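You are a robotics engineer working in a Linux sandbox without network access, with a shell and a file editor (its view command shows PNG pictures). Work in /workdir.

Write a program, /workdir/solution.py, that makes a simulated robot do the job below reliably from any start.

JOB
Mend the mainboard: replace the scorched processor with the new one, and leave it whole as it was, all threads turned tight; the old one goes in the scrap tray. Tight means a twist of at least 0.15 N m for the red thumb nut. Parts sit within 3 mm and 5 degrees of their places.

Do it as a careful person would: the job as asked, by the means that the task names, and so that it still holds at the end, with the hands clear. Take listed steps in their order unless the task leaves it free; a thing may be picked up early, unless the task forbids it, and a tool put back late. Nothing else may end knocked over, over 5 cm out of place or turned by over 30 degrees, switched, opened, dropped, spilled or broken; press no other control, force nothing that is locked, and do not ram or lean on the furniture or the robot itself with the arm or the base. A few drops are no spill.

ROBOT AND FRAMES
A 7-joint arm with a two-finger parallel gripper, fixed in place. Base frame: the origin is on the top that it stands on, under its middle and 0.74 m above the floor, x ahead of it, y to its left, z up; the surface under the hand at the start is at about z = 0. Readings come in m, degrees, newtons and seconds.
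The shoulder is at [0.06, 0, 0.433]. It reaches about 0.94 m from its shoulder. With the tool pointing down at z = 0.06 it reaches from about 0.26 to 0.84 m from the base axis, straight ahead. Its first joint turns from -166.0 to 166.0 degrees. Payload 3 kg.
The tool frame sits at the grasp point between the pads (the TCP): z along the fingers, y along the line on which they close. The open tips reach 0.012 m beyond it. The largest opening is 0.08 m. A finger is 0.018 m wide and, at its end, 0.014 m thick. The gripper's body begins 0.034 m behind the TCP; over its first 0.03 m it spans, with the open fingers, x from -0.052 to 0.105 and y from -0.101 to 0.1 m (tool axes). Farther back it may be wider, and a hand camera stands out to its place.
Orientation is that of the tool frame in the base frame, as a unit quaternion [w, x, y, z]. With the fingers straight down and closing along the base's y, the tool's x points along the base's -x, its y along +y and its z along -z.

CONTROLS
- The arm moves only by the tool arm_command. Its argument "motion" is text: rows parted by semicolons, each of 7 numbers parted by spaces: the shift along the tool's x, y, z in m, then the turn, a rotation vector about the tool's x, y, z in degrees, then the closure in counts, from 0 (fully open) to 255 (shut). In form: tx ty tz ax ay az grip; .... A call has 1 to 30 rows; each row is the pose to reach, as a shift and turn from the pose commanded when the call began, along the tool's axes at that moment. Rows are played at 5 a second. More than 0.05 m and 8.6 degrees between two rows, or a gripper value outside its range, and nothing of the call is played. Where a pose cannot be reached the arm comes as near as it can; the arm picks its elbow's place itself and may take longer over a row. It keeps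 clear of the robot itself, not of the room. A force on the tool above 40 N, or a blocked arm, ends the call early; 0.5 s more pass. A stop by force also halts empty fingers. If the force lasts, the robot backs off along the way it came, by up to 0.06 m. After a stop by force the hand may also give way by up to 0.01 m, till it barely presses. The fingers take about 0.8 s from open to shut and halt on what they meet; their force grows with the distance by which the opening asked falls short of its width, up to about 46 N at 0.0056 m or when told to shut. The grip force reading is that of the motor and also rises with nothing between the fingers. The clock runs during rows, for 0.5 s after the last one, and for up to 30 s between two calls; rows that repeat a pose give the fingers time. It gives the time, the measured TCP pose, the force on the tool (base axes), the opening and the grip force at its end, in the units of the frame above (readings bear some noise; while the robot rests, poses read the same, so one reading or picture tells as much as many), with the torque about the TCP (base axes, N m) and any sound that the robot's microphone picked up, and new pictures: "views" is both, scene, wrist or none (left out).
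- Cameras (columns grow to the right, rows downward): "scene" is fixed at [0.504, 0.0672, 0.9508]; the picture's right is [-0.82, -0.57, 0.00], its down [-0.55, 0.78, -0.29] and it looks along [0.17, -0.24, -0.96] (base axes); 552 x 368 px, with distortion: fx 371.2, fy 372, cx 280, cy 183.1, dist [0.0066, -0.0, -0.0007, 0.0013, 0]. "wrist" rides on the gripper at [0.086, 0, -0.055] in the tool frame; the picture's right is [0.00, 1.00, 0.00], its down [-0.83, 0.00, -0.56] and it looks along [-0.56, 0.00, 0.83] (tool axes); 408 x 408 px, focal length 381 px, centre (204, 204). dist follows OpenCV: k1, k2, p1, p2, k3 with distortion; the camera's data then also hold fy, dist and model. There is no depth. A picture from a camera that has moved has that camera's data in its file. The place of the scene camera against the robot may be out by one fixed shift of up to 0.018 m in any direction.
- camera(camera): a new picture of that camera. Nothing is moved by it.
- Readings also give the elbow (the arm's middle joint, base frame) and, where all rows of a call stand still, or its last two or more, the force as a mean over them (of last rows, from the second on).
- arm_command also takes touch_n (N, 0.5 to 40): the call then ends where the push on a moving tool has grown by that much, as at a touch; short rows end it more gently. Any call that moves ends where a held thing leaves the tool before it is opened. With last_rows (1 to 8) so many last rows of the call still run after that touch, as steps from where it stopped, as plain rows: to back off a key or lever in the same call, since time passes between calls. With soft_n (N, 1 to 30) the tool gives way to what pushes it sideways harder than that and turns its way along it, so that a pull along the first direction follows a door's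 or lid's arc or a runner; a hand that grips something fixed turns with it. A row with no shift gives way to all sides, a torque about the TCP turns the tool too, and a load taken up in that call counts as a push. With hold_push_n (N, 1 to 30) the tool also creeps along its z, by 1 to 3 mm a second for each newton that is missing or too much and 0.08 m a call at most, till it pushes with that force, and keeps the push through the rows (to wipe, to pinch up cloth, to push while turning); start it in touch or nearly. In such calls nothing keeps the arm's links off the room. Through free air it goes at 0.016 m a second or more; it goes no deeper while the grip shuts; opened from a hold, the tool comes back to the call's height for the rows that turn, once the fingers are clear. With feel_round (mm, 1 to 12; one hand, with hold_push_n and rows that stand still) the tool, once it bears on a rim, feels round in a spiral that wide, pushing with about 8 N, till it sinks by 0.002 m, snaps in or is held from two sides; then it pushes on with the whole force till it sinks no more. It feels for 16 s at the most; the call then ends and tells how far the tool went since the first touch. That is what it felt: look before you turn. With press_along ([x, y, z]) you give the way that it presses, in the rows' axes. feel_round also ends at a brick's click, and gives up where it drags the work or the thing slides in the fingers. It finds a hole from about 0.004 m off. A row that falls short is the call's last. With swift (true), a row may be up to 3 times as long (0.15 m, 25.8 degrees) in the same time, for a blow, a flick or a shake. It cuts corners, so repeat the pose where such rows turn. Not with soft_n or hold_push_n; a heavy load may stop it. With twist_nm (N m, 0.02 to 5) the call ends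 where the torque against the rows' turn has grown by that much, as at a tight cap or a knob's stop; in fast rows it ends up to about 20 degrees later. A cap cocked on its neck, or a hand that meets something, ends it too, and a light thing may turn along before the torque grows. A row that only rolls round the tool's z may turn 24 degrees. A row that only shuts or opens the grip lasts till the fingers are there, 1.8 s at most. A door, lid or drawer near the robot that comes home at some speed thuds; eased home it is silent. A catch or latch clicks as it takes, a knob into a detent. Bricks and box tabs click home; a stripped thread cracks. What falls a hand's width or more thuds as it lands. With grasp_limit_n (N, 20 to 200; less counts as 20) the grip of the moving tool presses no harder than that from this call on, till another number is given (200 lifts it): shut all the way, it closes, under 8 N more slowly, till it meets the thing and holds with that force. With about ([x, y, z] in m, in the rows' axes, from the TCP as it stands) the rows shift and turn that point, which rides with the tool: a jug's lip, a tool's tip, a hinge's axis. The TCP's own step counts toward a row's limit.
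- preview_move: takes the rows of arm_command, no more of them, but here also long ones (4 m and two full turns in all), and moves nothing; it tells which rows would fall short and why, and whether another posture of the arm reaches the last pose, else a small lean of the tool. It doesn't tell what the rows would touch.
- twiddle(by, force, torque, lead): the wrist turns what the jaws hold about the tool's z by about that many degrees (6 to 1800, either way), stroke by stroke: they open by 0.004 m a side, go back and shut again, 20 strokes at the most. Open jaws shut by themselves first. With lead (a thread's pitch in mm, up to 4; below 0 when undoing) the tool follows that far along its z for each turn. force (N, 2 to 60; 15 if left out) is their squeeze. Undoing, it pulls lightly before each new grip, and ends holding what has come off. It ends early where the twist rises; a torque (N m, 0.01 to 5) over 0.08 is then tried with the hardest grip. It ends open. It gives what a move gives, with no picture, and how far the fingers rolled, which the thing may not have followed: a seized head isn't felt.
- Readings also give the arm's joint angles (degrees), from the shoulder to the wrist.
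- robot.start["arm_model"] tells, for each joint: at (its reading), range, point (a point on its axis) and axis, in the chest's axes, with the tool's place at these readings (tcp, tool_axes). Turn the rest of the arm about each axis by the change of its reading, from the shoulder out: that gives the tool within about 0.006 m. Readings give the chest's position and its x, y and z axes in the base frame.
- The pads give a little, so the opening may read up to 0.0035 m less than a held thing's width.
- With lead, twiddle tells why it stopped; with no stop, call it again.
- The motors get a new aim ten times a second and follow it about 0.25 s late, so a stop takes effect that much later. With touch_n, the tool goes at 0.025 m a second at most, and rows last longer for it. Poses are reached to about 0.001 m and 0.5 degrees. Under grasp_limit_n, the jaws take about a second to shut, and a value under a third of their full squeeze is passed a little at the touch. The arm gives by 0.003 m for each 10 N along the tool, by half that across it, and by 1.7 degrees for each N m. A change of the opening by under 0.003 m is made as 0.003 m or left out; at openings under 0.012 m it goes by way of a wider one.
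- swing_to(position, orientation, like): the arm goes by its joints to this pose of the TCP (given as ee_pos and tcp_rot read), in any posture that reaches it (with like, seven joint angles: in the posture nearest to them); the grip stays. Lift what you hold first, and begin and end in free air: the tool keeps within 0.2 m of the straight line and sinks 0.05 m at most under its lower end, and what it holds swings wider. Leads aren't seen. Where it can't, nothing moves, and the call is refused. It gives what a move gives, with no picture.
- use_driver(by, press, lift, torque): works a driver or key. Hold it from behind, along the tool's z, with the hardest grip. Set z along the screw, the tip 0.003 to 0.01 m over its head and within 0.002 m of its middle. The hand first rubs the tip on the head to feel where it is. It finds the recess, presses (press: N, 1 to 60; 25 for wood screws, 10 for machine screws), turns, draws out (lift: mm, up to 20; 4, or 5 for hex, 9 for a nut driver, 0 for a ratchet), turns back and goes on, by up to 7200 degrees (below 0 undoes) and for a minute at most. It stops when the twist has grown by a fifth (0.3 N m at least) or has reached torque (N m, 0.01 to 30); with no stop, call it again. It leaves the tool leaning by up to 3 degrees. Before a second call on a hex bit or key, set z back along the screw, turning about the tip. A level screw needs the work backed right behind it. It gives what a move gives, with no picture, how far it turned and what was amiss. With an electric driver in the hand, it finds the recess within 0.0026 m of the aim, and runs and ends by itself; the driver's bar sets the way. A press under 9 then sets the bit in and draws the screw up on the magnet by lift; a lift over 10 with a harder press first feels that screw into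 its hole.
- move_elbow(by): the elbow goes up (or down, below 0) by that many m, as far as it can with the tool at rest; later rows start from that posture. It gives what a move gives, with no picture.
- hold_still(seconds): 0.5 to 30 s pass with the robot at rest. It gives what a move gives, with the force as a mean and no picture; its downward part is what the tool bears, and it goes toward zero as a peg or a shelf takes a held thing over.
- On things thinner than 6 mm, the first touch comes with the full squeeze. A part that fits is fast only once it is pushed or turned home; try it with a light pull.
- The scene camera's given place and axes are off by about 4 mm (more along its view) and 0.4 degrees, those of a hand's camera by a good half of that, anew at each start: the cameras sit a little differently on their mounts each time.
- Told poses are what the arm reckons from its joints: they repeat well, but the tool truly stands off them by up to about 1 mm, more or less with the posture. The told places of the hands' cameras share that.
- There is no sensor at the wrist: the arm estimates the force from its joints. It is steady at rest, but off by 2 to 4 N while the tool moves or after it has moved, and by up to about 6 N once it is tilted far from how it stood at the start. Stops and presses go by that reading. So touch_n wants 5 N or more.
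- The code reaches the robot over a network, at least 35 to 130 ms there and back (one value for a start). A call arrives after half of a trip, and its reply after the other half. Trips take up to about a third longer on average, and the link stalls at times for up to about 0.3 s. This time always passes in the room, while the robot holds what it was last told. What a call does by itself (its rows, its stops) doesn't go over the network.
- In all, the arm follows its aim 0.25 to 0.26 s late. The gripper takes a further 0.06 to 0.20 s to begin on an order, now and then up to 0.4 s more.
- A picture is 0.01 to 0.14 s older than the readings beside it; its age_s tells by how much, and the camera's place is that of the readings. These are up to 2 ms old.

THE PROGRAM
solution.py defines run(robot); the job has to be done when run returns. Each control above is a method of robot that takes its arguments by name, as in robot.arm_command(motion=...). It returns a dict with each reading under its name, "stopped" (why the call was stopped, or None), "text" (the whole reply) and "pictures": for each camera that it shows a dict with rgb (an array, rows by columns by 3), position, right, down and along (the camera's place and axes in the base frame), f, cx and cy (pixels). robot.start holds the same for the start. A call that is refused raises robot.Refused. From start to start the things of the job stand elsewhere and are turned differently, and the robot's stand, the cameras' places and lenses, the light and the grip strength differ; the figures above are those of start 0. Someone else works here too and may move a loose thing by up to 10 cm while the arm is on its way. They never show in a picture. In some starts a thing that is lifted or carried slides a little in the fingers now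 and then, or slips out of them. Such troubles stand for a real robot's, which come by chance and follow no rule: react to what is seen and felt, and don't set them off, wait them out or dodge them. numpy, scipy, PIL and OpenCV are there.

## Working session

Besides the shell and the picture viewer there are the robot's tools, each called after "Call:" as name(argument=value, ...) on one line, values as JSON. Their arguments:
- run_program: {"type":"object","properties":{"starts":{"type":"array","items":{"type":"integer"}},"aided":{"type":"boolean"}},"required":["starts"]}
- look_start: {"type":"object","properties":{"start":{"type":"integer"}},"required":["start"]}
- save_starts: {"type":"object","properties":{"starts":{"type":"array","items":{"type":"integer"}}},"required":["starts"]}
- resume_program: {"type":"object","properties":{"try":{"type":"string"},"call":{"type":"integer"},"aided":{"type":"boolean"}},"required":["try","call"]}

Start 0 reads:
time: 0.0
ee_pos: [0.4618, -0.1483, 0.2703]
tcp_rot: [0.0, 0.0, 1.0, 0.0]
force: [0.0, 0.0, 0.0]
torque: [0.0, 0.0, 0.0]
width: 0.0799
gripper_force: 0.1
joint angles: [-20.2, -3.8, 0.0, 150.7, 0.0, 33.1, -20.3]
elbow: [0.1178, -0.0211, 0.754]
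chest position: [-0.0001, -0.0002, 0.433]
chest axes: [[1.0, 0.0, 0.0], [0.0, 1.0, 0.0], [0.0, 0.0, 1.0]]
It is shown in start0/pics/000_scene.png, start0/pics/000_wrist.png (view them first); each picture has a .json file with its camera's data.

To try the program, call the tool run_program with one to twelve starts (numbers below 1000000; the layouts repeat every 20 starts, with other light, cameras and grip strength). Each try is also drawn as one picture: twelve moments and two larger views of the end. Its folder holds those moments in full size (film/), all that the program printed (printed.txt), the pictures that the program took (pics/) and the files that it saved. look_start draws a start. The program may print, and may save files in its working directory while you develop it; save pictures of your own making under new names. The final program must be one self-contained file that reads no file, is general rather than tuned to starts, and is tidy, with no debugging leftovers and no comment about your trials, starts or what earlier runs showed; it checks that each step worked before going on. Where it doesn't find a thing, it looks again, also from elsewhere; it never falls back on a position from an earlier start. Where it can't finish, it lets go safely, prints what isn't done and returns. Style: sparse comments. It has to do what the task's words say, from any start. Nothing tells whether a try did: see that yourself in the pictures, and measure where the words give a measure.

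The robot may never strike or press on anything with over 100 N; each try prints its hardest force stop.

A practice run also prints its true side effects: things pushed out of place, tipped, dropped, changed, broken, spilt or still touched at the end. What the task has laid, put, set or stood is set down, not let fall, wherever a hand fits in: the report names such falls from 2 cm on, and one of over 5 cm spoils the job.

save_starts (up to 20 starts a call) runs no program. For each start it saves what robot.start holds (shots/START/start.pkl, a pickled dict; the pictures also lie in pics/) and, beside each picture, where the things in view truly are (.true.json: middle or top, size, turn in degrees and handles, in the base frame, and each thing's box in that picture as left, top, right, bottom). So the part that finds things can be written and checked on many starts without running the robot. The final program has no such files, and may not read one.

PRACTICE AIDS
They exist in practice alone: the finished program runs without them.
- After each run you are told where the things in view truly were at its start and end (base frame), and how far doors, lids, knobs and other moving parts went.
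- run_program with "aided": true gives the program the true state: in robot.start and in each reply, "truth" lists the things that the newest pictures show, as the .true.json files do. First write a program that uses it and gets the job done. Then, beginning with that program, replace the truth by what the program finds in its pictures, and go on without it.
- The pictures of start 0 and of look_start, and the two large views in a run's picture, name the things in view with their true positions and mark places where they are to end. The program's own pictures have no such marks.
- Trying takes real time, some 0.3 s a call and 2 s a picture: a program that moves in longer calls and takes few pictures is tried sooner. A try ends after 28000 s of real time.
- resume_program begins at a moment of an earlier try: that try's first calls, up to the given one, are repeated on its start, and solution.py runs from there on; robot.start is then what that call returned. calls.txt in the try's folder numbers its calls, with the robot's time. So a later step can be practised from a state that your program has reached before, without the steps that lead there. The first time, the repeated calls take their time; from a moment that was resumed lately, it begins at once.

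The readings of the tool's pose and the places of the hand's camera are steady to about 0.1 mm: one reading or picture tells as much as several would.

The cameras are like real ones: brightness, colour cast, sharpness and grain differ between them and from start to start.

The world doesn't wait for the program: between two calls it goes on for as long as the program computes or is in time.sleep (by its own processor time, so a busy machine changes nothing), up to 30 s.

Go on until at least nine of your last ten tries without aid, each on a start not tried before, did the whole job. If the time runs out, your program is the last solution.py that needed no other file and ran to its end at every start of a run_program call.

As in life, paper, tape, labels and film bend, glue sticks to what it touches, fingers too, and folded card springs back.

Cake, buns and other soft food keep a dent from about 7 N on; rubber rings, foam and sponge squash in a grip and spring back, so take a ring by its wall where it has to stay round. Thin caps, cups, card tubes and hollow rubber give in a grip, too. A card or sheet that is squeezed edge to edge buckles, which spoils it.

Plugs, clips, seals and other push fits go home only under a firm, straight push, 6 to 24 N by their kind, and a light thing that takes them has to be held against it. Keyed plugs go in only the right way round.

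```bash
cd /workdir; ls -laR . | head -50; cat start0/pics/*.json; nproc; free -g; python3 -V
```

```text
.:
total 16
drwxr-xr-x  4 agent agent 4096 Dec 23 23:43 .
drwxr-xr-x 22 root  root  4096 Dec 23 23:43 ..
drwxr-xr-x  2 agent agent 4096 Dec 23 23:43 pics
drwxr-xr-x  3 agent agent 4096 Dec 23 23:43 start0

./pics:
total 8
drwxr-xr-x 2 agent agent 4096 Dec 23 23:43 .
drwxr-xr-x 4 agent agent 4096 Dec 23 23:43 ..

./start0:
total 12
drwxr-xr-x 3 agent agent 4096 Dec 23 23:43 .
drwxr-xr-x 4 agent agent 4096 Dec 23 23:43 ..
drwxr-xr-x 2 agent agent 4096 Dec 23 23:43 pics

./start0/pics:
total 560
drwxr-xr-x 2 agent agent   4096 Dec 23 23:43 .
drwxr-xr-x 3 agent agent   4096 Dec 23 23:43 ..
-rw-r--r-- 1 agent agent    274 Jan  1  1970 000_scene.json
-rw-r--r-- 1 agent agent 315828 Jan  1  1970 000_scene.png
-rw-r--r-- 1 agent agent    197 Jan  1  1970 000_wrist.json
-rw-r--r-- 1 agent agent 233605 Jan  1  1970 000_wrist.png
{"position": [0.504, 0.0672, 0.9508], "right": [-0.8197, -0.5729, 0.0], "down": [-0.5476, 0.7835, -0.2938], "along": [0.1683, -0.2408, -0.9559], "f": 371.2, "cx": 280.0, "cy": 183.1, "fy": 372.0, "dist": [0.0066, -0.0, -0.0007, 0.0013, 0], "model": "radial", "age_s": 0.082}{"position": [0.3761, -0.1488, 0.3245], "right": [-0.001, 1.0, -0.0011], "down": [0.8265, 0.0014, 0.5628], "along": [0.5628, -0.0003, -0.8265], "f": 381.2, "cx": 204.0, "cy": 204.0, "age_s": 0.038}2
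               total        used        free      shared  buff/cache   available
Mem:               3           0           3           0           0           3
Swap:              0           0           0
Python 3.13.15
```

View /workdir/start0/pics/000_scene.png

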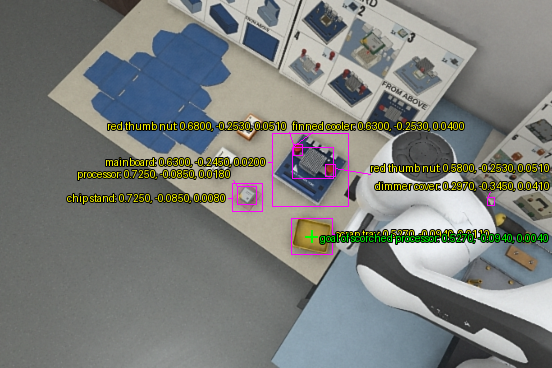

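View /workdir/start0/pics/000_wrist.png

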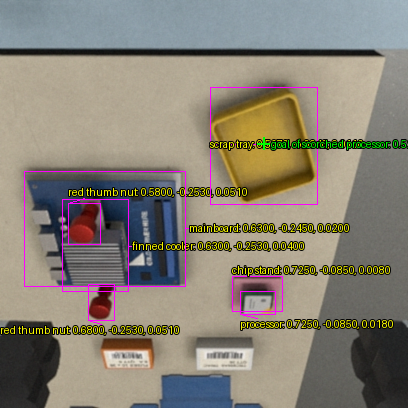

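Call:
save_starts(starts=[0,1,2,3,4,5,6,7,8,9,10,11,12,13,14,15,16,17,18,19])

```text
shots/0: start.pkl, pics/000_scene.true.json, pics/000_wrist.true.json
shots/1: start.pkl, pics/000_scene.true.json, pics/000_wrist.true.json
shots/2: start.pkl, pics/000_scene.true.json, pics/000_wrist.true.json
shots/3: start.pkl, pics/000_scene.true.json, pics/000_wrist.true.json
shots/4: start.pkl, pics/000_scene.true.json, pics/000_wrist.true.json
shots/5: start.pkl, pics/000_scene.true.json, pics/000_wrist.true.json
shots/6: start.pkl, pics/000_scene.true.json, pics/000_wrist.true.json
shots/7: start.pkl, pics/000_scene.true.json, pics/000_wrist.true.json
shots/8: start.pkl, pics/000_scene.true.json, pics/000_wrist.true.json
shots/9: start.pkl, pics/000_scene.true.json, pics/000_wrist.true.json
shots/10: start.pkl, pics/000_scene.true.json, pics/000_wrist.true.json
shots/11: start.pkl, pics/000_scene.true.json, pics/000_wrist.true.json
shots/12: start.pkl, pics/000_scene.true.json, pics/000_wrist.true.json
shots/13: start.pkl, pics/000_scene.true.json, pics/000_wrist.true.json
shots/14: start.pkl, pics/000_scene.true.json, pics/000_wrist.true.json
shots/15: start.pkl, pics/000_scene.true.json, pics/000_wrist.true.json
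shots/16: start.pkl, pics/000_scene.true.json, pics/000_wrist.true.json
shots/17: start.pkl, pics/000_scene.true.json, pics/000_wrist.true.json
shots/18: start.pkl, pics/000_scene.true.json, pics/000_wrist.true.json
shots/19: start.pkl, pics/000_scene.true.json, pics/000_wrist.true.json
```

Call:
look_start(start=1)

```text
time: 0.0
ee_pos: [0.4732, 0.0051, 0.2745]
tcp_rot: [0.0, -0.003, 1.0, -0.001]
force: [0.0, 0.0, 0.0]
torque: [0.0, 0.0, 0.0]
width: 0.08
gripper_force: 0.1
joint angles: [4.5, -6.8, -4.0, 153.3, -1.1, 33.5, 1.2]
elbow: [0.1049, -0.0023, 0.757]
chest position: [-0.0, 0.0001, 0.433]
chest axes: [[1.0, 0.0, 0.0], [0.0, 1.0, 0.0], [0.0, 0.0, 1.0]]
pictures: runs/002_start1/pics/000_scene.png, runs/002_start1/pics/000_wrist.png
```

```bash
cd /workdir; ls -R shots/0; cat shots/0/pics/*.true.json; echo; python3 -c "
import pickle
d=pickle.load(open('shots/0/start.pkl','rb'))
for k,v in d.items():
    if k=='pictures':
        for c,p in v.items(): print(c,{a:(b if a!='rgb' else b.shape) for a,b in p.items()})
    else: print(k,v)
"; pip list 2>/dev/null
```

```text
shots/0:
pics
start.pkl

shots/0/pics:
000_scene.json
000_scene.png
000_scene.true.json
000_wrist.json
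000_wrist.png
000_wrist.true.json
{"time_s": 0.0, "things": [{"name": "processor", "centre": [0.725, -0.085, 0.018], "size": [0.038, 0.038, 0.005], "yaw": 180.0, "tilt": 0, "foot_top_z": [0.015, 0.02], "box": [237, 186, 256, 204]}, {"name": "finned cooler", "centre": [0.63, -0.253, 0.04], "size": [0.12, 0.052, 0.027], "yaw": -180.0, "tilt": 0, "foot_top_z": [0.027, 0.054], "box": [292, 147, 333, 178]}, {"name": "red thumb nut", "centre": [0.68, -0.253, 0.051], "size": [0.022, 0.022, 0.038], "yaw": -180.0, "tilt": 0, "foot_top_z": [0.032, 0.07], "box": [293, 144, 302, 155]}, {"name": "red thumb nut", "centre": [0.58, -0.253, 0.051], "size": [0.022, 0.022, 0.038], "yaw": -180.0, "tilt": 0, "foot_top_z": [0.032, 0.07], "box": [325, 164, 335, 176]}, {"name": "scrap tray", "top": [0.527, -0.094, 0.004], "size": [0.084, 0.069], "yaw": -158.0}, {"name": "scrap tray", "centre": [0.527, -0.094, 0.011], "size": [0.09, 0.075, 0.022], "yaw": -158.0, "tilt": 0, "foot_top_z": [0.0, 0.022], "box": [291, 218, 332, 254]}, {"name": "mainboard", "centre": [0.63, -0.245, 0.02], "size": [0.15, 0.15, 0.041], "yaw": -180.0, "tilt": 0, "foot_top_z": [0.0, 0.041], "box": [272, 133, 348, 206]}, {"name": "dimmer cover", "centre": [0.297, -0.345, 0.041], "size": [0.196, 0.144, 0.081], "yaw": 180.0, "tilt": 0, "foot_top_z": [0.0, 0.081], "box": [487, 197, 494, 205]}, {"name": "chip stand", "centre": [0.725, -0.085, 0.008], "size": [0.056, 0.056, 0.015], "yaw": 180.0, "tilt": 0, "foot_top_z": [0.0, 0.015], "box": [232, 183, 262, 211]}]}{"time_s": 0.0, "things": [{"name": "processor", "centre": [0.725, -0.085, 0.018], "size": [0.038, 0.038, 0.005], "yaw": 180.0, "tilt": 0, "foot_top_z": [0.015, 0.02], "box": [240, 291, 275, 314]}, {"name": "finned cooler", "centre": [0.63, -0.253, 0.04], "size": [0.12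, 0.052, 0.027], "yaw": -180.0, "tilt": 0, "foot_top_z": [0.027, 0.054], "box": [62, 199, 128, 291]}, {"name": "red thumb nut", "centre": [0.68, -0.253, 0.051], "size": [0.022, 0.022, 0.038], "yaw": -180.0, "tilt": 0, "foot_top_z": [0.032, 0.07], "box": [88, 284, 114, 320]}, {"name": "red thumb nut", "centre": [0.58, -0.253, 0.051], "size": [0.022, 0.022, 0.038], "yaw": -180.0, "tilt": 0, "foot_top_z": [0.032, 0.07], "box": [68, 203, 100, 244]}, {"name": "scrap tray", "top": [0.527, -0.094, 0.004], "size": [0.084, 0.069], "yaw": -158.0}, {"name": "scrap tray", "centre": [0.527, -0.094, 0.011], "size": [0.09, 0.075, 0.022], "yaw": -158.0, "tilt": 0, "foot_top_z": [0.0, 0.022], "box": [210, 87, 317, 204]}, {"name": "mainboard", "centre": [0.63, -0.245, 0.02], "size": [0.15, 0.15, 0.041], "yaw": -180.0, "tilt": 0, "foot_top_z": [0.0, 0.041], "box": [24, 171, 185, 286]}, {"name": "dimmer cover", "centre": [0.297, -0.345, 0.041], "size": [0.196, 0.144, 0.081], "yaw": 180.0, "tilt": 0, "foot_top_z": [0.0, 0.081]}, {"name": "chip stand", "centre": [0.725, -0.085, 0.008], "size": [0.056, 0.056, 0.015], "yaw": 180.0, "tilt": 0, "foot_top_z": [0.0, 0.015], "box": [232, 276, 282, 311]}]}
stopped None
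text time: 0.0
ee_pos: [0.4618, -0.1483, 0.2703]
tcp_rot: [0.0, 0.0, 1.0, 0.0]
force: [0.0, 0.0, 0.0]
torque: [0.0, 0.0, 0.0]
width: 0.0799
gripper_force: 0.1
joint angles: [-20.2, -3.8, 0.0, 150.7, 0.0, 33.1, -20.3]
elbow: [0.1178, -0.0211, 0.754]
chest position: [-0.0001, -0.0002, 0.433]
chest axes: [[1.0, 0.0, 0.0], [0.0, 1.0, 0.0], [0.0, 0.0, 1.0]]
time 0.0
ee_pos [0.4618, -0.1483, 0.2703]
tcp_rot [0.0, 0.0, 1.0, 0.0]
force [0.0, 0.0, 0.0]
torque [0.0, 0.0, 0.0]
width 0.0799
gripper_force 0.1
joint angles [-20.2, -3.8, 0.0, 150.7, 0.0, 33.1, -20.3]
elbow [0.1178, -0.0211, 0.754]
chest position [-0.0001, -0.0002, 0.433]
chest axes [[1.0, 0.0, 0.0], [0.0, 1.0, 0.0], [0.0, 0.0, 1.0]]
scene {'position': array([0.504 , 0.0672, 0.9508]), 'right': array([-0.8197, -0.5729,  0.    ]), 'down': array([-0.5476,  0.7835, -0.2938]), 'along': array([ 0.1683, -0.2408, -0.9559]), 'f': 371.2, 'cx': 280.0, 'cy': 183.1, 'fy': 372.0, 'dist': array([ 0.0066, -0.    , -0.0007,  0.0013,  0.    ]), 'model': 'radial', 'age_s': 0.082, 'rgb': (368, 552, 3)}
wrist {'position': array([ 0.3761, -0.1488,  0.3245]), 'right': array([-0.001 ,  1.    , -0.0011]), 'down': array([0.8265, 0.0014, 0.5628]), 'along': array([ 5.628e-01, -3.000e-04, -8.265e-01]), 'f': 381.2, 'cx': 204.0, 'cy': 204.0, 'age_s': 0.038, 'rgb': (408, 408, 3)}
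arm_model {'at': [-20.24, -3.79, -0.02, 150.66, -0.01, 33.15, -20.25], 'range': [[-164.0, 164.0], [-99.0, 99.0], [-164.0, 164.0], [6.0, 174.0], [-164.0, 164.0], [-33.0, 179.0], [-209.0, 119.0]], 'point': [[0.06, 0.0, 0.0], [0.06, 0.0, 0.0], [0.0404, 0.0072, 0.3153], [0.1176, -0.0213, 0.3208], [0.3793, -0.1178, 0.0443], [0.3793, -0.1178, 0.0443], [0.4619, -0.1483, -0.0627]], 'axis': [[0.0, 0.0, 1.0], [0.3459, 0.9383, 0.0], [-0.062, 0.0229, 0.9978], [0.3462, 0.9382, 0.0], [0.5127, -0.1892, -0.8375], [0.3462, 0.9382, 0.0], [-0.0003, 0.0001, -1.0]], 'slides': [False, False, False, False, False, False, False], 'tcp': [0.4618, -0.1483, -0.1627], 'tool_axes': [[-1.0, 0.0, 0.0003], [0.0, 1.0, 0.0001], [-0.0003, 0.0001, -1.0]]}
```

View /workdir/runs/002_start1/pics/000_scene.png

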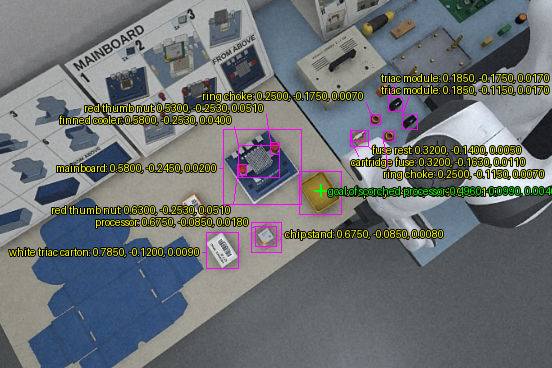

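View /workdir/runs/002_start1/pics/000_wrist.png

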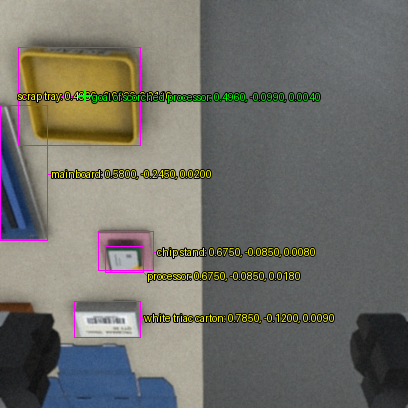

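```bash
cd /workdir; cat > summ.py <<'E'
import json,pickle,numpy as np
from PIL import Image
for s in range(20):
    d=pickle.load(open(f'shots/{s}/start.pkl','rb'))
    T={}
    for c in ['scene','wrist']:
        for t in json.load(open(f'shots/{s}/pics/000_{c}.true.json'))['things']:
            if 'centre' in t: T[(t['name'],tuple(t['centre']))]=t
    print(s,d['ee_pos'],d['tcp_rot'],d['pictures']['scene']['position'],d['pictures']['scene']['f'],d['pictures']['wrist']['f'],d['chest position'],d['pictures']['scene']['rgb'].shape)
    for (n,c),t in sorted(T.items()):
        if n in('processor','finned cooler','red thumb nut','scrap tray','mainboard','chip stand','scorched processor'): print('    ',n,c,t['size'],t['yaw'])
    print('      other',sorted(set(n for n,c in T)-set(('processor','finned cooler','red thumb nut','scrap tray','mainboard','chip stand','scorched processor'))))
for k in range(2):
    W=Image.new('RGB',(552*3,368*4))
    for i in range(10):
        W.paste(Image.open(f'shots/{k*10+i}/pics/000_scene.png'),(552*(i%3),368*(i//3)))
    W.save(f'pics/scenes{k}.png')
W=Image.new('RGB',(408*5,408*4))
for i in range(20): W.paste(Image.open(f'shots/{i}/pics/000_wrist.png'),(408*(i%5),408*(i//5)))
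W.save('pics/wrists.png')
E
python3 summ.py; python3 -c "import cv2,scipy,numpy;print(cv2.__version__,scipy.__version__,numpy.__version__)"
```

```text
0 [0.4618, -0.1483, 0.2703] [0.0, 0.0, 1.0, 0.0] [0.504  0.0672 0.9508] 371.2 381.2 [-0.0001, -0.0002, 0.433] (368, 552, 3)
     chip stand (0.725, -0.085, 0.008) [0.056, 0.056, 0.015] 180.0
     finned cooler (0.63, -0.253, 0.04) [0.12, 0.052, 0.027] -180.0
     mainboard (0.63, -0.245, 0.02) [0.15, 0.15, 0.041] -180.0
     processor (0.725, -0.085, 0.018) [0.038, 0.038, 0.005] 180.0
     red thumb nut (0.58, -0.253, 0.051) [0.022, 0.022, 0.038] -180.0
     red thumb nut (0.68, -0.253, 0.051) [0.022, 0.022, 0.038] -180.0
     scrap tray (0.527, -0.094, 0.011) [0.09, 0.075, 0.022] -158.0
      other ['dimmer cover']
1 [0.4732, 0.0051, 0.2745] [0.0, -0.003, 1.0, -0.001] [ 0.6992 -0.0037  0.9613] 374.7 381.2 [-0.0, 0.0001, 0.433] (368, 552, 3)
     chip stand (0.675, -0.085, 0.008) [0.056, 0.056, 0.015] 180.0
     finned cooler (0.58, -0.253, 0.04) [0.12, 0.052, 0.027] -180.0
     mainboard (0.58, -0.245, 0.02) [0.15, 0.15, 0.041] -180.0
     processor (0.675, -0.085, 0.018) [0.038, 0.038, 0.005] 180.0
     red thumb nut (0.53, -0.253, 0.051) [0.022, 0.022, 0.038] -180.0
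     red thumb nut (0.63, -0.253, 0.051) [0.022, 0.022, 0.038] -180.0
     scrap tray (0.496, -0.099, 0.011) [0.09, 0.075, 0.022] -93.0
      other ['cartridge fuse', 'fuse rest', 'ring choke', 'triac module', 'white triac carton']
2 [0.3479, -0.421, 0.3336] [0.0, 0.0, 1.0, 0.0] [ 0.5926 -0.0011  1.0062] 367.6 381.2 [0.0001, 0.0, 0.4329] (368, 552, 3)
     finned cooler (0.63, -0.253, 0.04) [0.12, 0.052, 0.027] -180.0
     processor (0.725, -0.085, 0.018) [0.038, 0.038, 0.005] 180.0
     red thumb nut (0.58, -0.253, 0.051) [0.022, 0.022, 0.038] -180.0
     red thumb nut (0.68, -0.253, 0.051) [0.022, 0.022, 0.038] -180.0
      other ['cartridge fuse', 'cross screwdriver', 'dimmer cover', 'fuse rest', 'leaflet', 'orange relay', 'ring choke', 'screw rack', 'triac module']
3 [0.5082, -0.0378, 0.2849] [0.0, 0.0, 1.0, 0.0] [ 0.6879 -0.0175  0.964 ] 392.7 381.2 [-0.0001, -0.0, 0.4332] (368, 552, 3)
     chip stand (0.625, -0.135, 0.008) [0.056, 0.056, 0.015] 180.0
     finned cooler (0.53, -0.303, 0.04) [0.12, 0.052, 0.027] -180.0
     mainboard (0.53, -0.295, 0.02) [0.15, 0.15, 0.041] -180.0
     processor (0.625, -0.135, 0.018) [0.038, 0.038, 0.005] 180.0
     red thumb nut (0.48, -0.303, 0.051) [0.022, 0.022, 0.038] -180.0
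     red thumb nut (0.58, -0.303, 0.051) [0.022, 0.022, 0.038] -180.0
     scrap tray (0.503, -0.105, 0.011) [0.09, 0.075, 0.022] -178.0
      other ['cartridge fuse', 'fuse rest', 'orange fuse carton', 'white triac carton']
4 [0.2942, -0.386, 0.2617] [0.0, 0.0, 1.0, 0.0] [ 0.51   -0.0163  1.0097] 377.1 381.2 [-0.0001, 0.0, 0.4332] (368, 552, 3)
     finned cooler (0.58, -0.253, 0.04) [0.12, 0.052, 0.027] -180.0
     processor (0.675, -0.085, 0.018) [0.038, 0.038, 0.005] 180.0
     red thumb nut (0.53, -0.253, 0.051) [0.022, 0.022, 0.038] -180.0
     red thumb nut (0.63, -0.253, 0.051) [0.022, 0.022, 0.038] -180.0
      other ['cartridge fuse', 'dimmer cover', 'fuse rest', 'leaflet', 'orange relay', 'ring choke', 'screw rack', 'triac module']
5 [0.3478, -0.4029, 0.3399] [0.0, 0.0, 1.0, -0.001] [0.6651 0.0322 0.9983] 309.4 381.2 [0.0, -0.0, 0.4331] (368, 552, 3)
     finned cooler (0.63, -0.253, 0.04) [0.12, 0.052, 0.027] -180.0
     processor (0.725, -0.085, 0.018) [0.038, 0.038, 0.005] 180.0
     red thumb nut (0.58, -0.253, 0.051) [0.022, 0.022, 0.038] -180.0
     red thumb nut (0.68, -0.253, 0.051) [0.022, 0.022, 0.038] -180.0
      other ['cartridge fuse', 'cross screwdriver', 'dimmer cover', 'fuse rest', 'leaflet', 'orange relay', 'ring choke', 'screw rack', 'triac module']
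6 [0.1964, -0.3713, 0.3422] [0.0, 0.0, 1.0, -0.001] [1.1486 0.1234 1.1299] 502.4 381.2 [0.0001, 0.0002, 0.4331] (368, 552, 3)
     finned cooler (0.53, -0.253, 0.04) [0.12, 0.052, 0.027] -180.0
     processor (0.625, -0.085, 0.018) [0.038, 0.038, 0.005] 180.0
     red thumb nut (0.48, -0.253, 0.051) [0.022, 0.022, 0.038] -180.0
     red thumb nut (0.58, -0.253, 0.051) [0.022, 0.022, 0.038] -180.0
      other ['cartridge fuse', 'cross screwdriver', 'dimmer cover', 'fuse rest', 'leaflet', 'orange relay', 'ring choke', 'screw rack', 'triac module']
7 [0.3029, -0.2871, 0.3275] [0.0, 0.0, 1.0, 0.0] [ 0.5689 -0.0472  1.0123] 366.0 381.2 [-0.0002, 0.0001, 0.4331] (368, 552, 3)
     finned cooler (0.58, -0.253, 0.04) [0.12, 0.052, 0.027] -180.0
     mainboard (0.58, -0.245, 0.02) [0.15, 0.15, 0.041] -180.0
     processor (0.675, -0.085, 0.018) [0.038, 0.038, 0.005] 180.0
     red thumb nut (0.53, -0.253, 0.051) [0.022, 0.022, 0.038] -180.0
     red thumb nut (0.63, -0.253, 0.051) [0.022, 0.022, 0.038] -180.0
      other ['cartridge fuse', 'dimmer chassis', 'dimmer cover', 'fuse rest', 'orange relay', 'ring choke', 'triac module']
8 [0.4783, -0.0815, 0.3103] [0.0, 0.0, 1.0, 0.0] [ 0.8295 -0.065   0.9202] 499.4 381.2 [-0.0001, 0.0001, 0.4331] (368, 552, 3)
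     chip stand (0.625, -0.135, 0.008) [0.056, 0.056, 0.015] 180.0
     finned cooler (0.53, -0.303, 0.04) [0.12, 0.052, 0.027] -180.0
     mainboard (0.53, -0.295, 0.02) [0.15, 0.15, 0.041] -180.0
     processor (0.625, -0.135, 0.018) [0.038, 0.038, 0.005] 180.0
     red thumb nut (0.48, -0.303, 0.051) [0.022, 0.022, 0.038] -180.0
     red thumb nut (0.58, -0.303, 0.051) [0.022, 0.022, 0.038] -180.0
     scrap tray (0.44, -0.144, 0.011) [0.09, 0.075, 0.022] 2.0
      other ['white triac carton']
9 [0.4196, -0.3022, 0.3466] [0.001, 0.0, 1.0, 0.0] [0.6477 0.026  0.986 ] 343.3 381.2 [-0.0001, 0.0, 0.433] (368, 552, 3)
     finned cooler (0.63, -0.253, 0.04) [0.12, 0.052, 0.027] -180.0
     mainboard (0.63, -0.245, 0.02) [0.15, 0.15, 0.041] -180.0
     processor (0.725, -0.085, 0.018) [0.038, 0.038, 0.005] 180.0
     red thumb nut (0.58, -0.253, 0.051) [0.022, 0.022, 0.038] -180.0
     red thumb nut (0.68, -0.253, 0.051) [0.022, 0.022, 0.038] -180.0
      other ['cartridge fuse', 'dimmer cover', 'fuse rest', 'leaflet', 'orange relay', 'ring choke', 'triac module']
10 [0.3457, -0.3899, 0.2805] [0.0, 0.0, 1.0, 0.0] [0.3364 0.0494 0.9409] 417.1 381.2 [-0.0001, -0.0, 0.433] (368, 552, 3)
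     finned cooler (0.48, -0.253, 0.04) [0.12, 0.052, 0.027] -180.0
     mainboard (0.48, -0.245, 0.02) [0.15, 0.15, 0.041] -180.0
     processor (0.575, -0.085, 0.018) [0.038, 0.038, 0.005] 180.0
     red thumb nut (0.43, -0.253, 0.051) [0.022, 0.022, 0.038] -180.0
     red thumb nut (0.53, -0.253, 0.051) [0.022, 0.022, 0.038] -180.0
     scrap tray (0.416, -0.091, 0.011) [0.09, 0.075, 0.022] -125.0
      other ['cartridge fuse', 'dimmer cover', 'fuse rest', 'leaflet', 'orange relay', 'ring choke', 'triac module']
11 [0.1631, -0.3751, 0.2926] [0.0, 0.0, 1.0, 0.0] [ 0.7571 -0.1023  1.0263] 343.0 381.2 [-0.0, -0.0, 0.4329] (368, 552, 3)
     finned cooler (0.63, -0.353, 0.04) [0.12, 0.052, 0.027] -180.0
     processor (0.725, -0.185, 0.018) [0.038, 0.038, 0.005] 180.0
     red thumb nut (0.58, -0.353, 0.051) [0.022, 0.022, 0.038] -180.0
     red thumb nut (0.68, -0.353, 0.051) [0.022, 0.022, 0.038] -180.0
     scorched processor (0.63, -0.353, 0.024) [0.038, 0.038, 0.005] 180.0
      other ['cross screwdriver', 'dimmer chassis', 'dimmer cover', 'leaflet', 'orange relay', 'ring choke', 'screw rack', 'triac module']
12 [0.4794, -0.0746, 0.2766] [0.0, 0.001, 1.0, 0.0] [ 0.6326 -0.0613  0.9667] 346.6 381.2 [0.0001, -0.0001, 0.433] (368, 552, 3)
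     chip stand (0.675, -0.135, 0.008) [0.056, 0.056, 0.015] 180.0
     finned cooler (0.58, -0.303, 0.04) [0.12, 0.052, 0.027] -180.0
     mainboard (0.58, -0.295, 0.02) [0.15, 0.15, 0.041] 180.0
     processor (0.675, -0.135, 0.018) [0.038, 0.038, 0.005] 180.0
     red thumb nut (0.53, -0.303, 0.051) [0.022, 0.022, 0.038] -180.0
     red thumb nut (0.63, -0.303, 0.051) [0.022, 0.022, 0.038] -180.0
     scrap tray (0.545, -0.142, 0.011) [0.09, 0.075, 0.022] -165.0
      other ['cartridge fuse', 'fuse rest', 'orange relay', 'ring choke', 'triac module', 'white triac carton']
13 [0.5253, 0.1613, 0.3003] [0.0, 0.0, 1.0, 0.0] [0.5977 0.1756 0.9107] 393.5 381.2 [0.0001, -0.0001, 0.433] (368, 552, 3)
     chip stand (0.725, -0.085, 0.008) [0.056, 0.056, 0.015] 180.0
     finned cooler (0.63, -0.253, 0.04) [0.12, 0.052, 0.027] -180.0
     processor (0.725, -0.085, 0.018) [0.038, 0.038, 0.005] 180.0
     red thumb nut (0.58, -0.253, 0.051) [0.022, 0.022, 0.038] -180.0
     red thumb nut (0.68, -0.253, 0.051) [0.022, 0.022, 0.038] -180.0
     scrap tray (0.617, -0.084, 0.011) [0.09, 0.075, 0.022] 53.0
      other ['cartridge fuse']
14 [0.5054, 0.0955, 0.3178] [0.001, 0.0, 1.0, 0.0] [ 0.6343 -0.0561  0.9852] 337.1 381.2 [0.0001, 0.0002, 0.433] (368, 552, 3)
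     chip stand (0.625, -0.085, 0.008) [0.056, 0.056, 0.015] 180.0
     finned cooler (0.53, -0.253, 0.04) [0.12, 0.052, 0.027] -180.0
     processor (0.625, -0.085, 0.018) [0.038, 0.038, 0.005] 180.0
     red thumb nut (0.48, -0.253, 0.051) [0.022, 0.022, 0.038] -180.0
     red thumb nut (0.58, -0.253, 0.051) [0.022, 0.022, 0.038] -180.0
      other ['cartridge fuse', 'white triac carton']
15 [0.4651, -0.3008, 0.3479] [0.0, -0.001, 1.0, 0.0] [0.5314 0.0264 0.9638] 399.5 381.2 [-0.0002, -0.0001, 0.4331] (368, 552, 3)
     finned cooler (0.63, -0.253, 0.04) [0.12, 0.052, 0.027] -180.0
     mainboard (0.63, -0.245, 0.02) [0.15, 0.15, 0.041] -180.0
     processor (0.725, -0.085, 0.018) [0.038, 0.038, 0.005] 180.0
     red thumb nut (0.58, -0.253, 0.051) [0.022, 0.022, 0.038] -180.0
     red thumb nut (0.68, -0.253, 0.051) [0.022, 0.022, 0.038] -180.0
     scrap tray (0.621, -0.087, 0.011) [0.09, 0.075, 0.022] -174.0
      other ['cartridge fuse', 'dimmer cover', 'fuse rest', 'leaflet', 'orange relay', 'ring choke', 'triac module']
16 [0.5401, -0.0829, 0.249] [0.0, 0.0, 1.0, 0.0] [ 0.7773 -0.0936  0.9458] 425.6 381.2 [0.0, 0.0001, 0.433] (368, 552, 3)
     chip stand (0.675, -0.185, 0.008) [0.056, 0.056, 0.015] 180.0
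     finned cooler (0.58, -0.353, 0.04) [0.12, 0.052, 0.027] -180.0
     mainboard (0.58, -0.345, 0.02) [0.15, 0.15, 0.041] -180.0
     processor (0.675, -0.185, 0.018) [0.038, 0.038, 0.005] 180.0
     red thumb nut (0.53, -0.353, 0.051) [0.022, 0.022, 0.038] -180.0
     red thumb nut (0.63, -0.353, 0.051) [0.022, 0.022, 0.038] -180.0
     scrap tray (0.543, -0.187, 0.011) [0.09, 0.075, 0.022] -123.0
      other ['cartridge fuse', 'fuse rest', 'orange fuse carton', 'ring choke', 'triac module', 'white triac carton']
17 [0.3023, -0.4458, 0.2999] [0.0, 0.0, 1.0, 0.0] [0.5747 0.0102 1.0116] 381.7 381.2 [0.0, 0.0, 0.433] (368, 552, 3)
     finned cooler (0.63, -0.303, 0.04) [0.12, 0.052, 0.027] -180.0
     processor (0.725, -0.135, 0.018) [0.038, 0.038, 0.005] 180.0
     red thumb nut (0.58, -0.303, 0.051) [0.022, 0.022, 0.038] -180.0
     red thumb nut (0.68, -0.303, 0.051) [0.022, 0.022, 0.038] -180.0
      other ['cartridge fuse', 'cross screwdriver', 'dimmer cover', 'fuse rest', 'leaflet', 'orange relay', 'ring choke', 'screw rack', 'triac module']
18 [0.3855, -0.3106, 0.3075] [0.0, 0.0, 1.0, 0.0] [ 0.8808 -0.0543  0.9451] 437.5 381.2 [0.0, 0.0002, 0.4331] (368, 552, 3)
     finned cooler (0.63, -0.303, 0.04) [0.12, 0.052, 0.027] -180.0
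     mainboard (0.63, -0.295, 0.02) [0.15, 0.15, 0.041] -180.0
     processor (0.725, -0.135, 0.018) [0.038, 0.038, 0.005] 180.0
     red thumb nut (0.58, -0.303, 0.051) [0.022, 0.022, 0.038] -180.0
     red thumb nut (0.68, -0.303, 0.051) [0.022, 0.022, 0.038] -180.0
     scrap tray (0.605, -0.143, 0.011) [0.09, 0.075, 0.022] 27.0
      other ['cartridge fuse', 'dimmer cover', 'fuse rest', 'orange relay', 'ring choke', 'triac module']
19 [0.1809, -0.4108, 0.3354] [0.0, 0.0, 1.0, 0.0] [ 0.5836 -0.0967  1.0744] 350.3 381.2 [-0.0001, 0.0, 0.433] (368, 552, 3)
     finned cooler (0.68, -0.353, 0.04) [0.12, 0.052, 0.027] -180.0
     processor (0.775, -0.185, 0.018) [0.038, 0.038, 0.005] 180.0
     red thumb nut (0.63, -0.353, 0.051) [0.022, 0.022, 0.038] -180.0
     red thumb nut (0.73, -0.353, 0.051) [0.022, 0.022, 0.038] -180.0
      other ['cover screw', 'cross screwdriver', 'dimmer chassis', 'dimmer cover', 'leaflet', 'orange relay', 'ring choke', 'screw rack', 'triac module']
4.12.0 1.16.1 2.3.5
```

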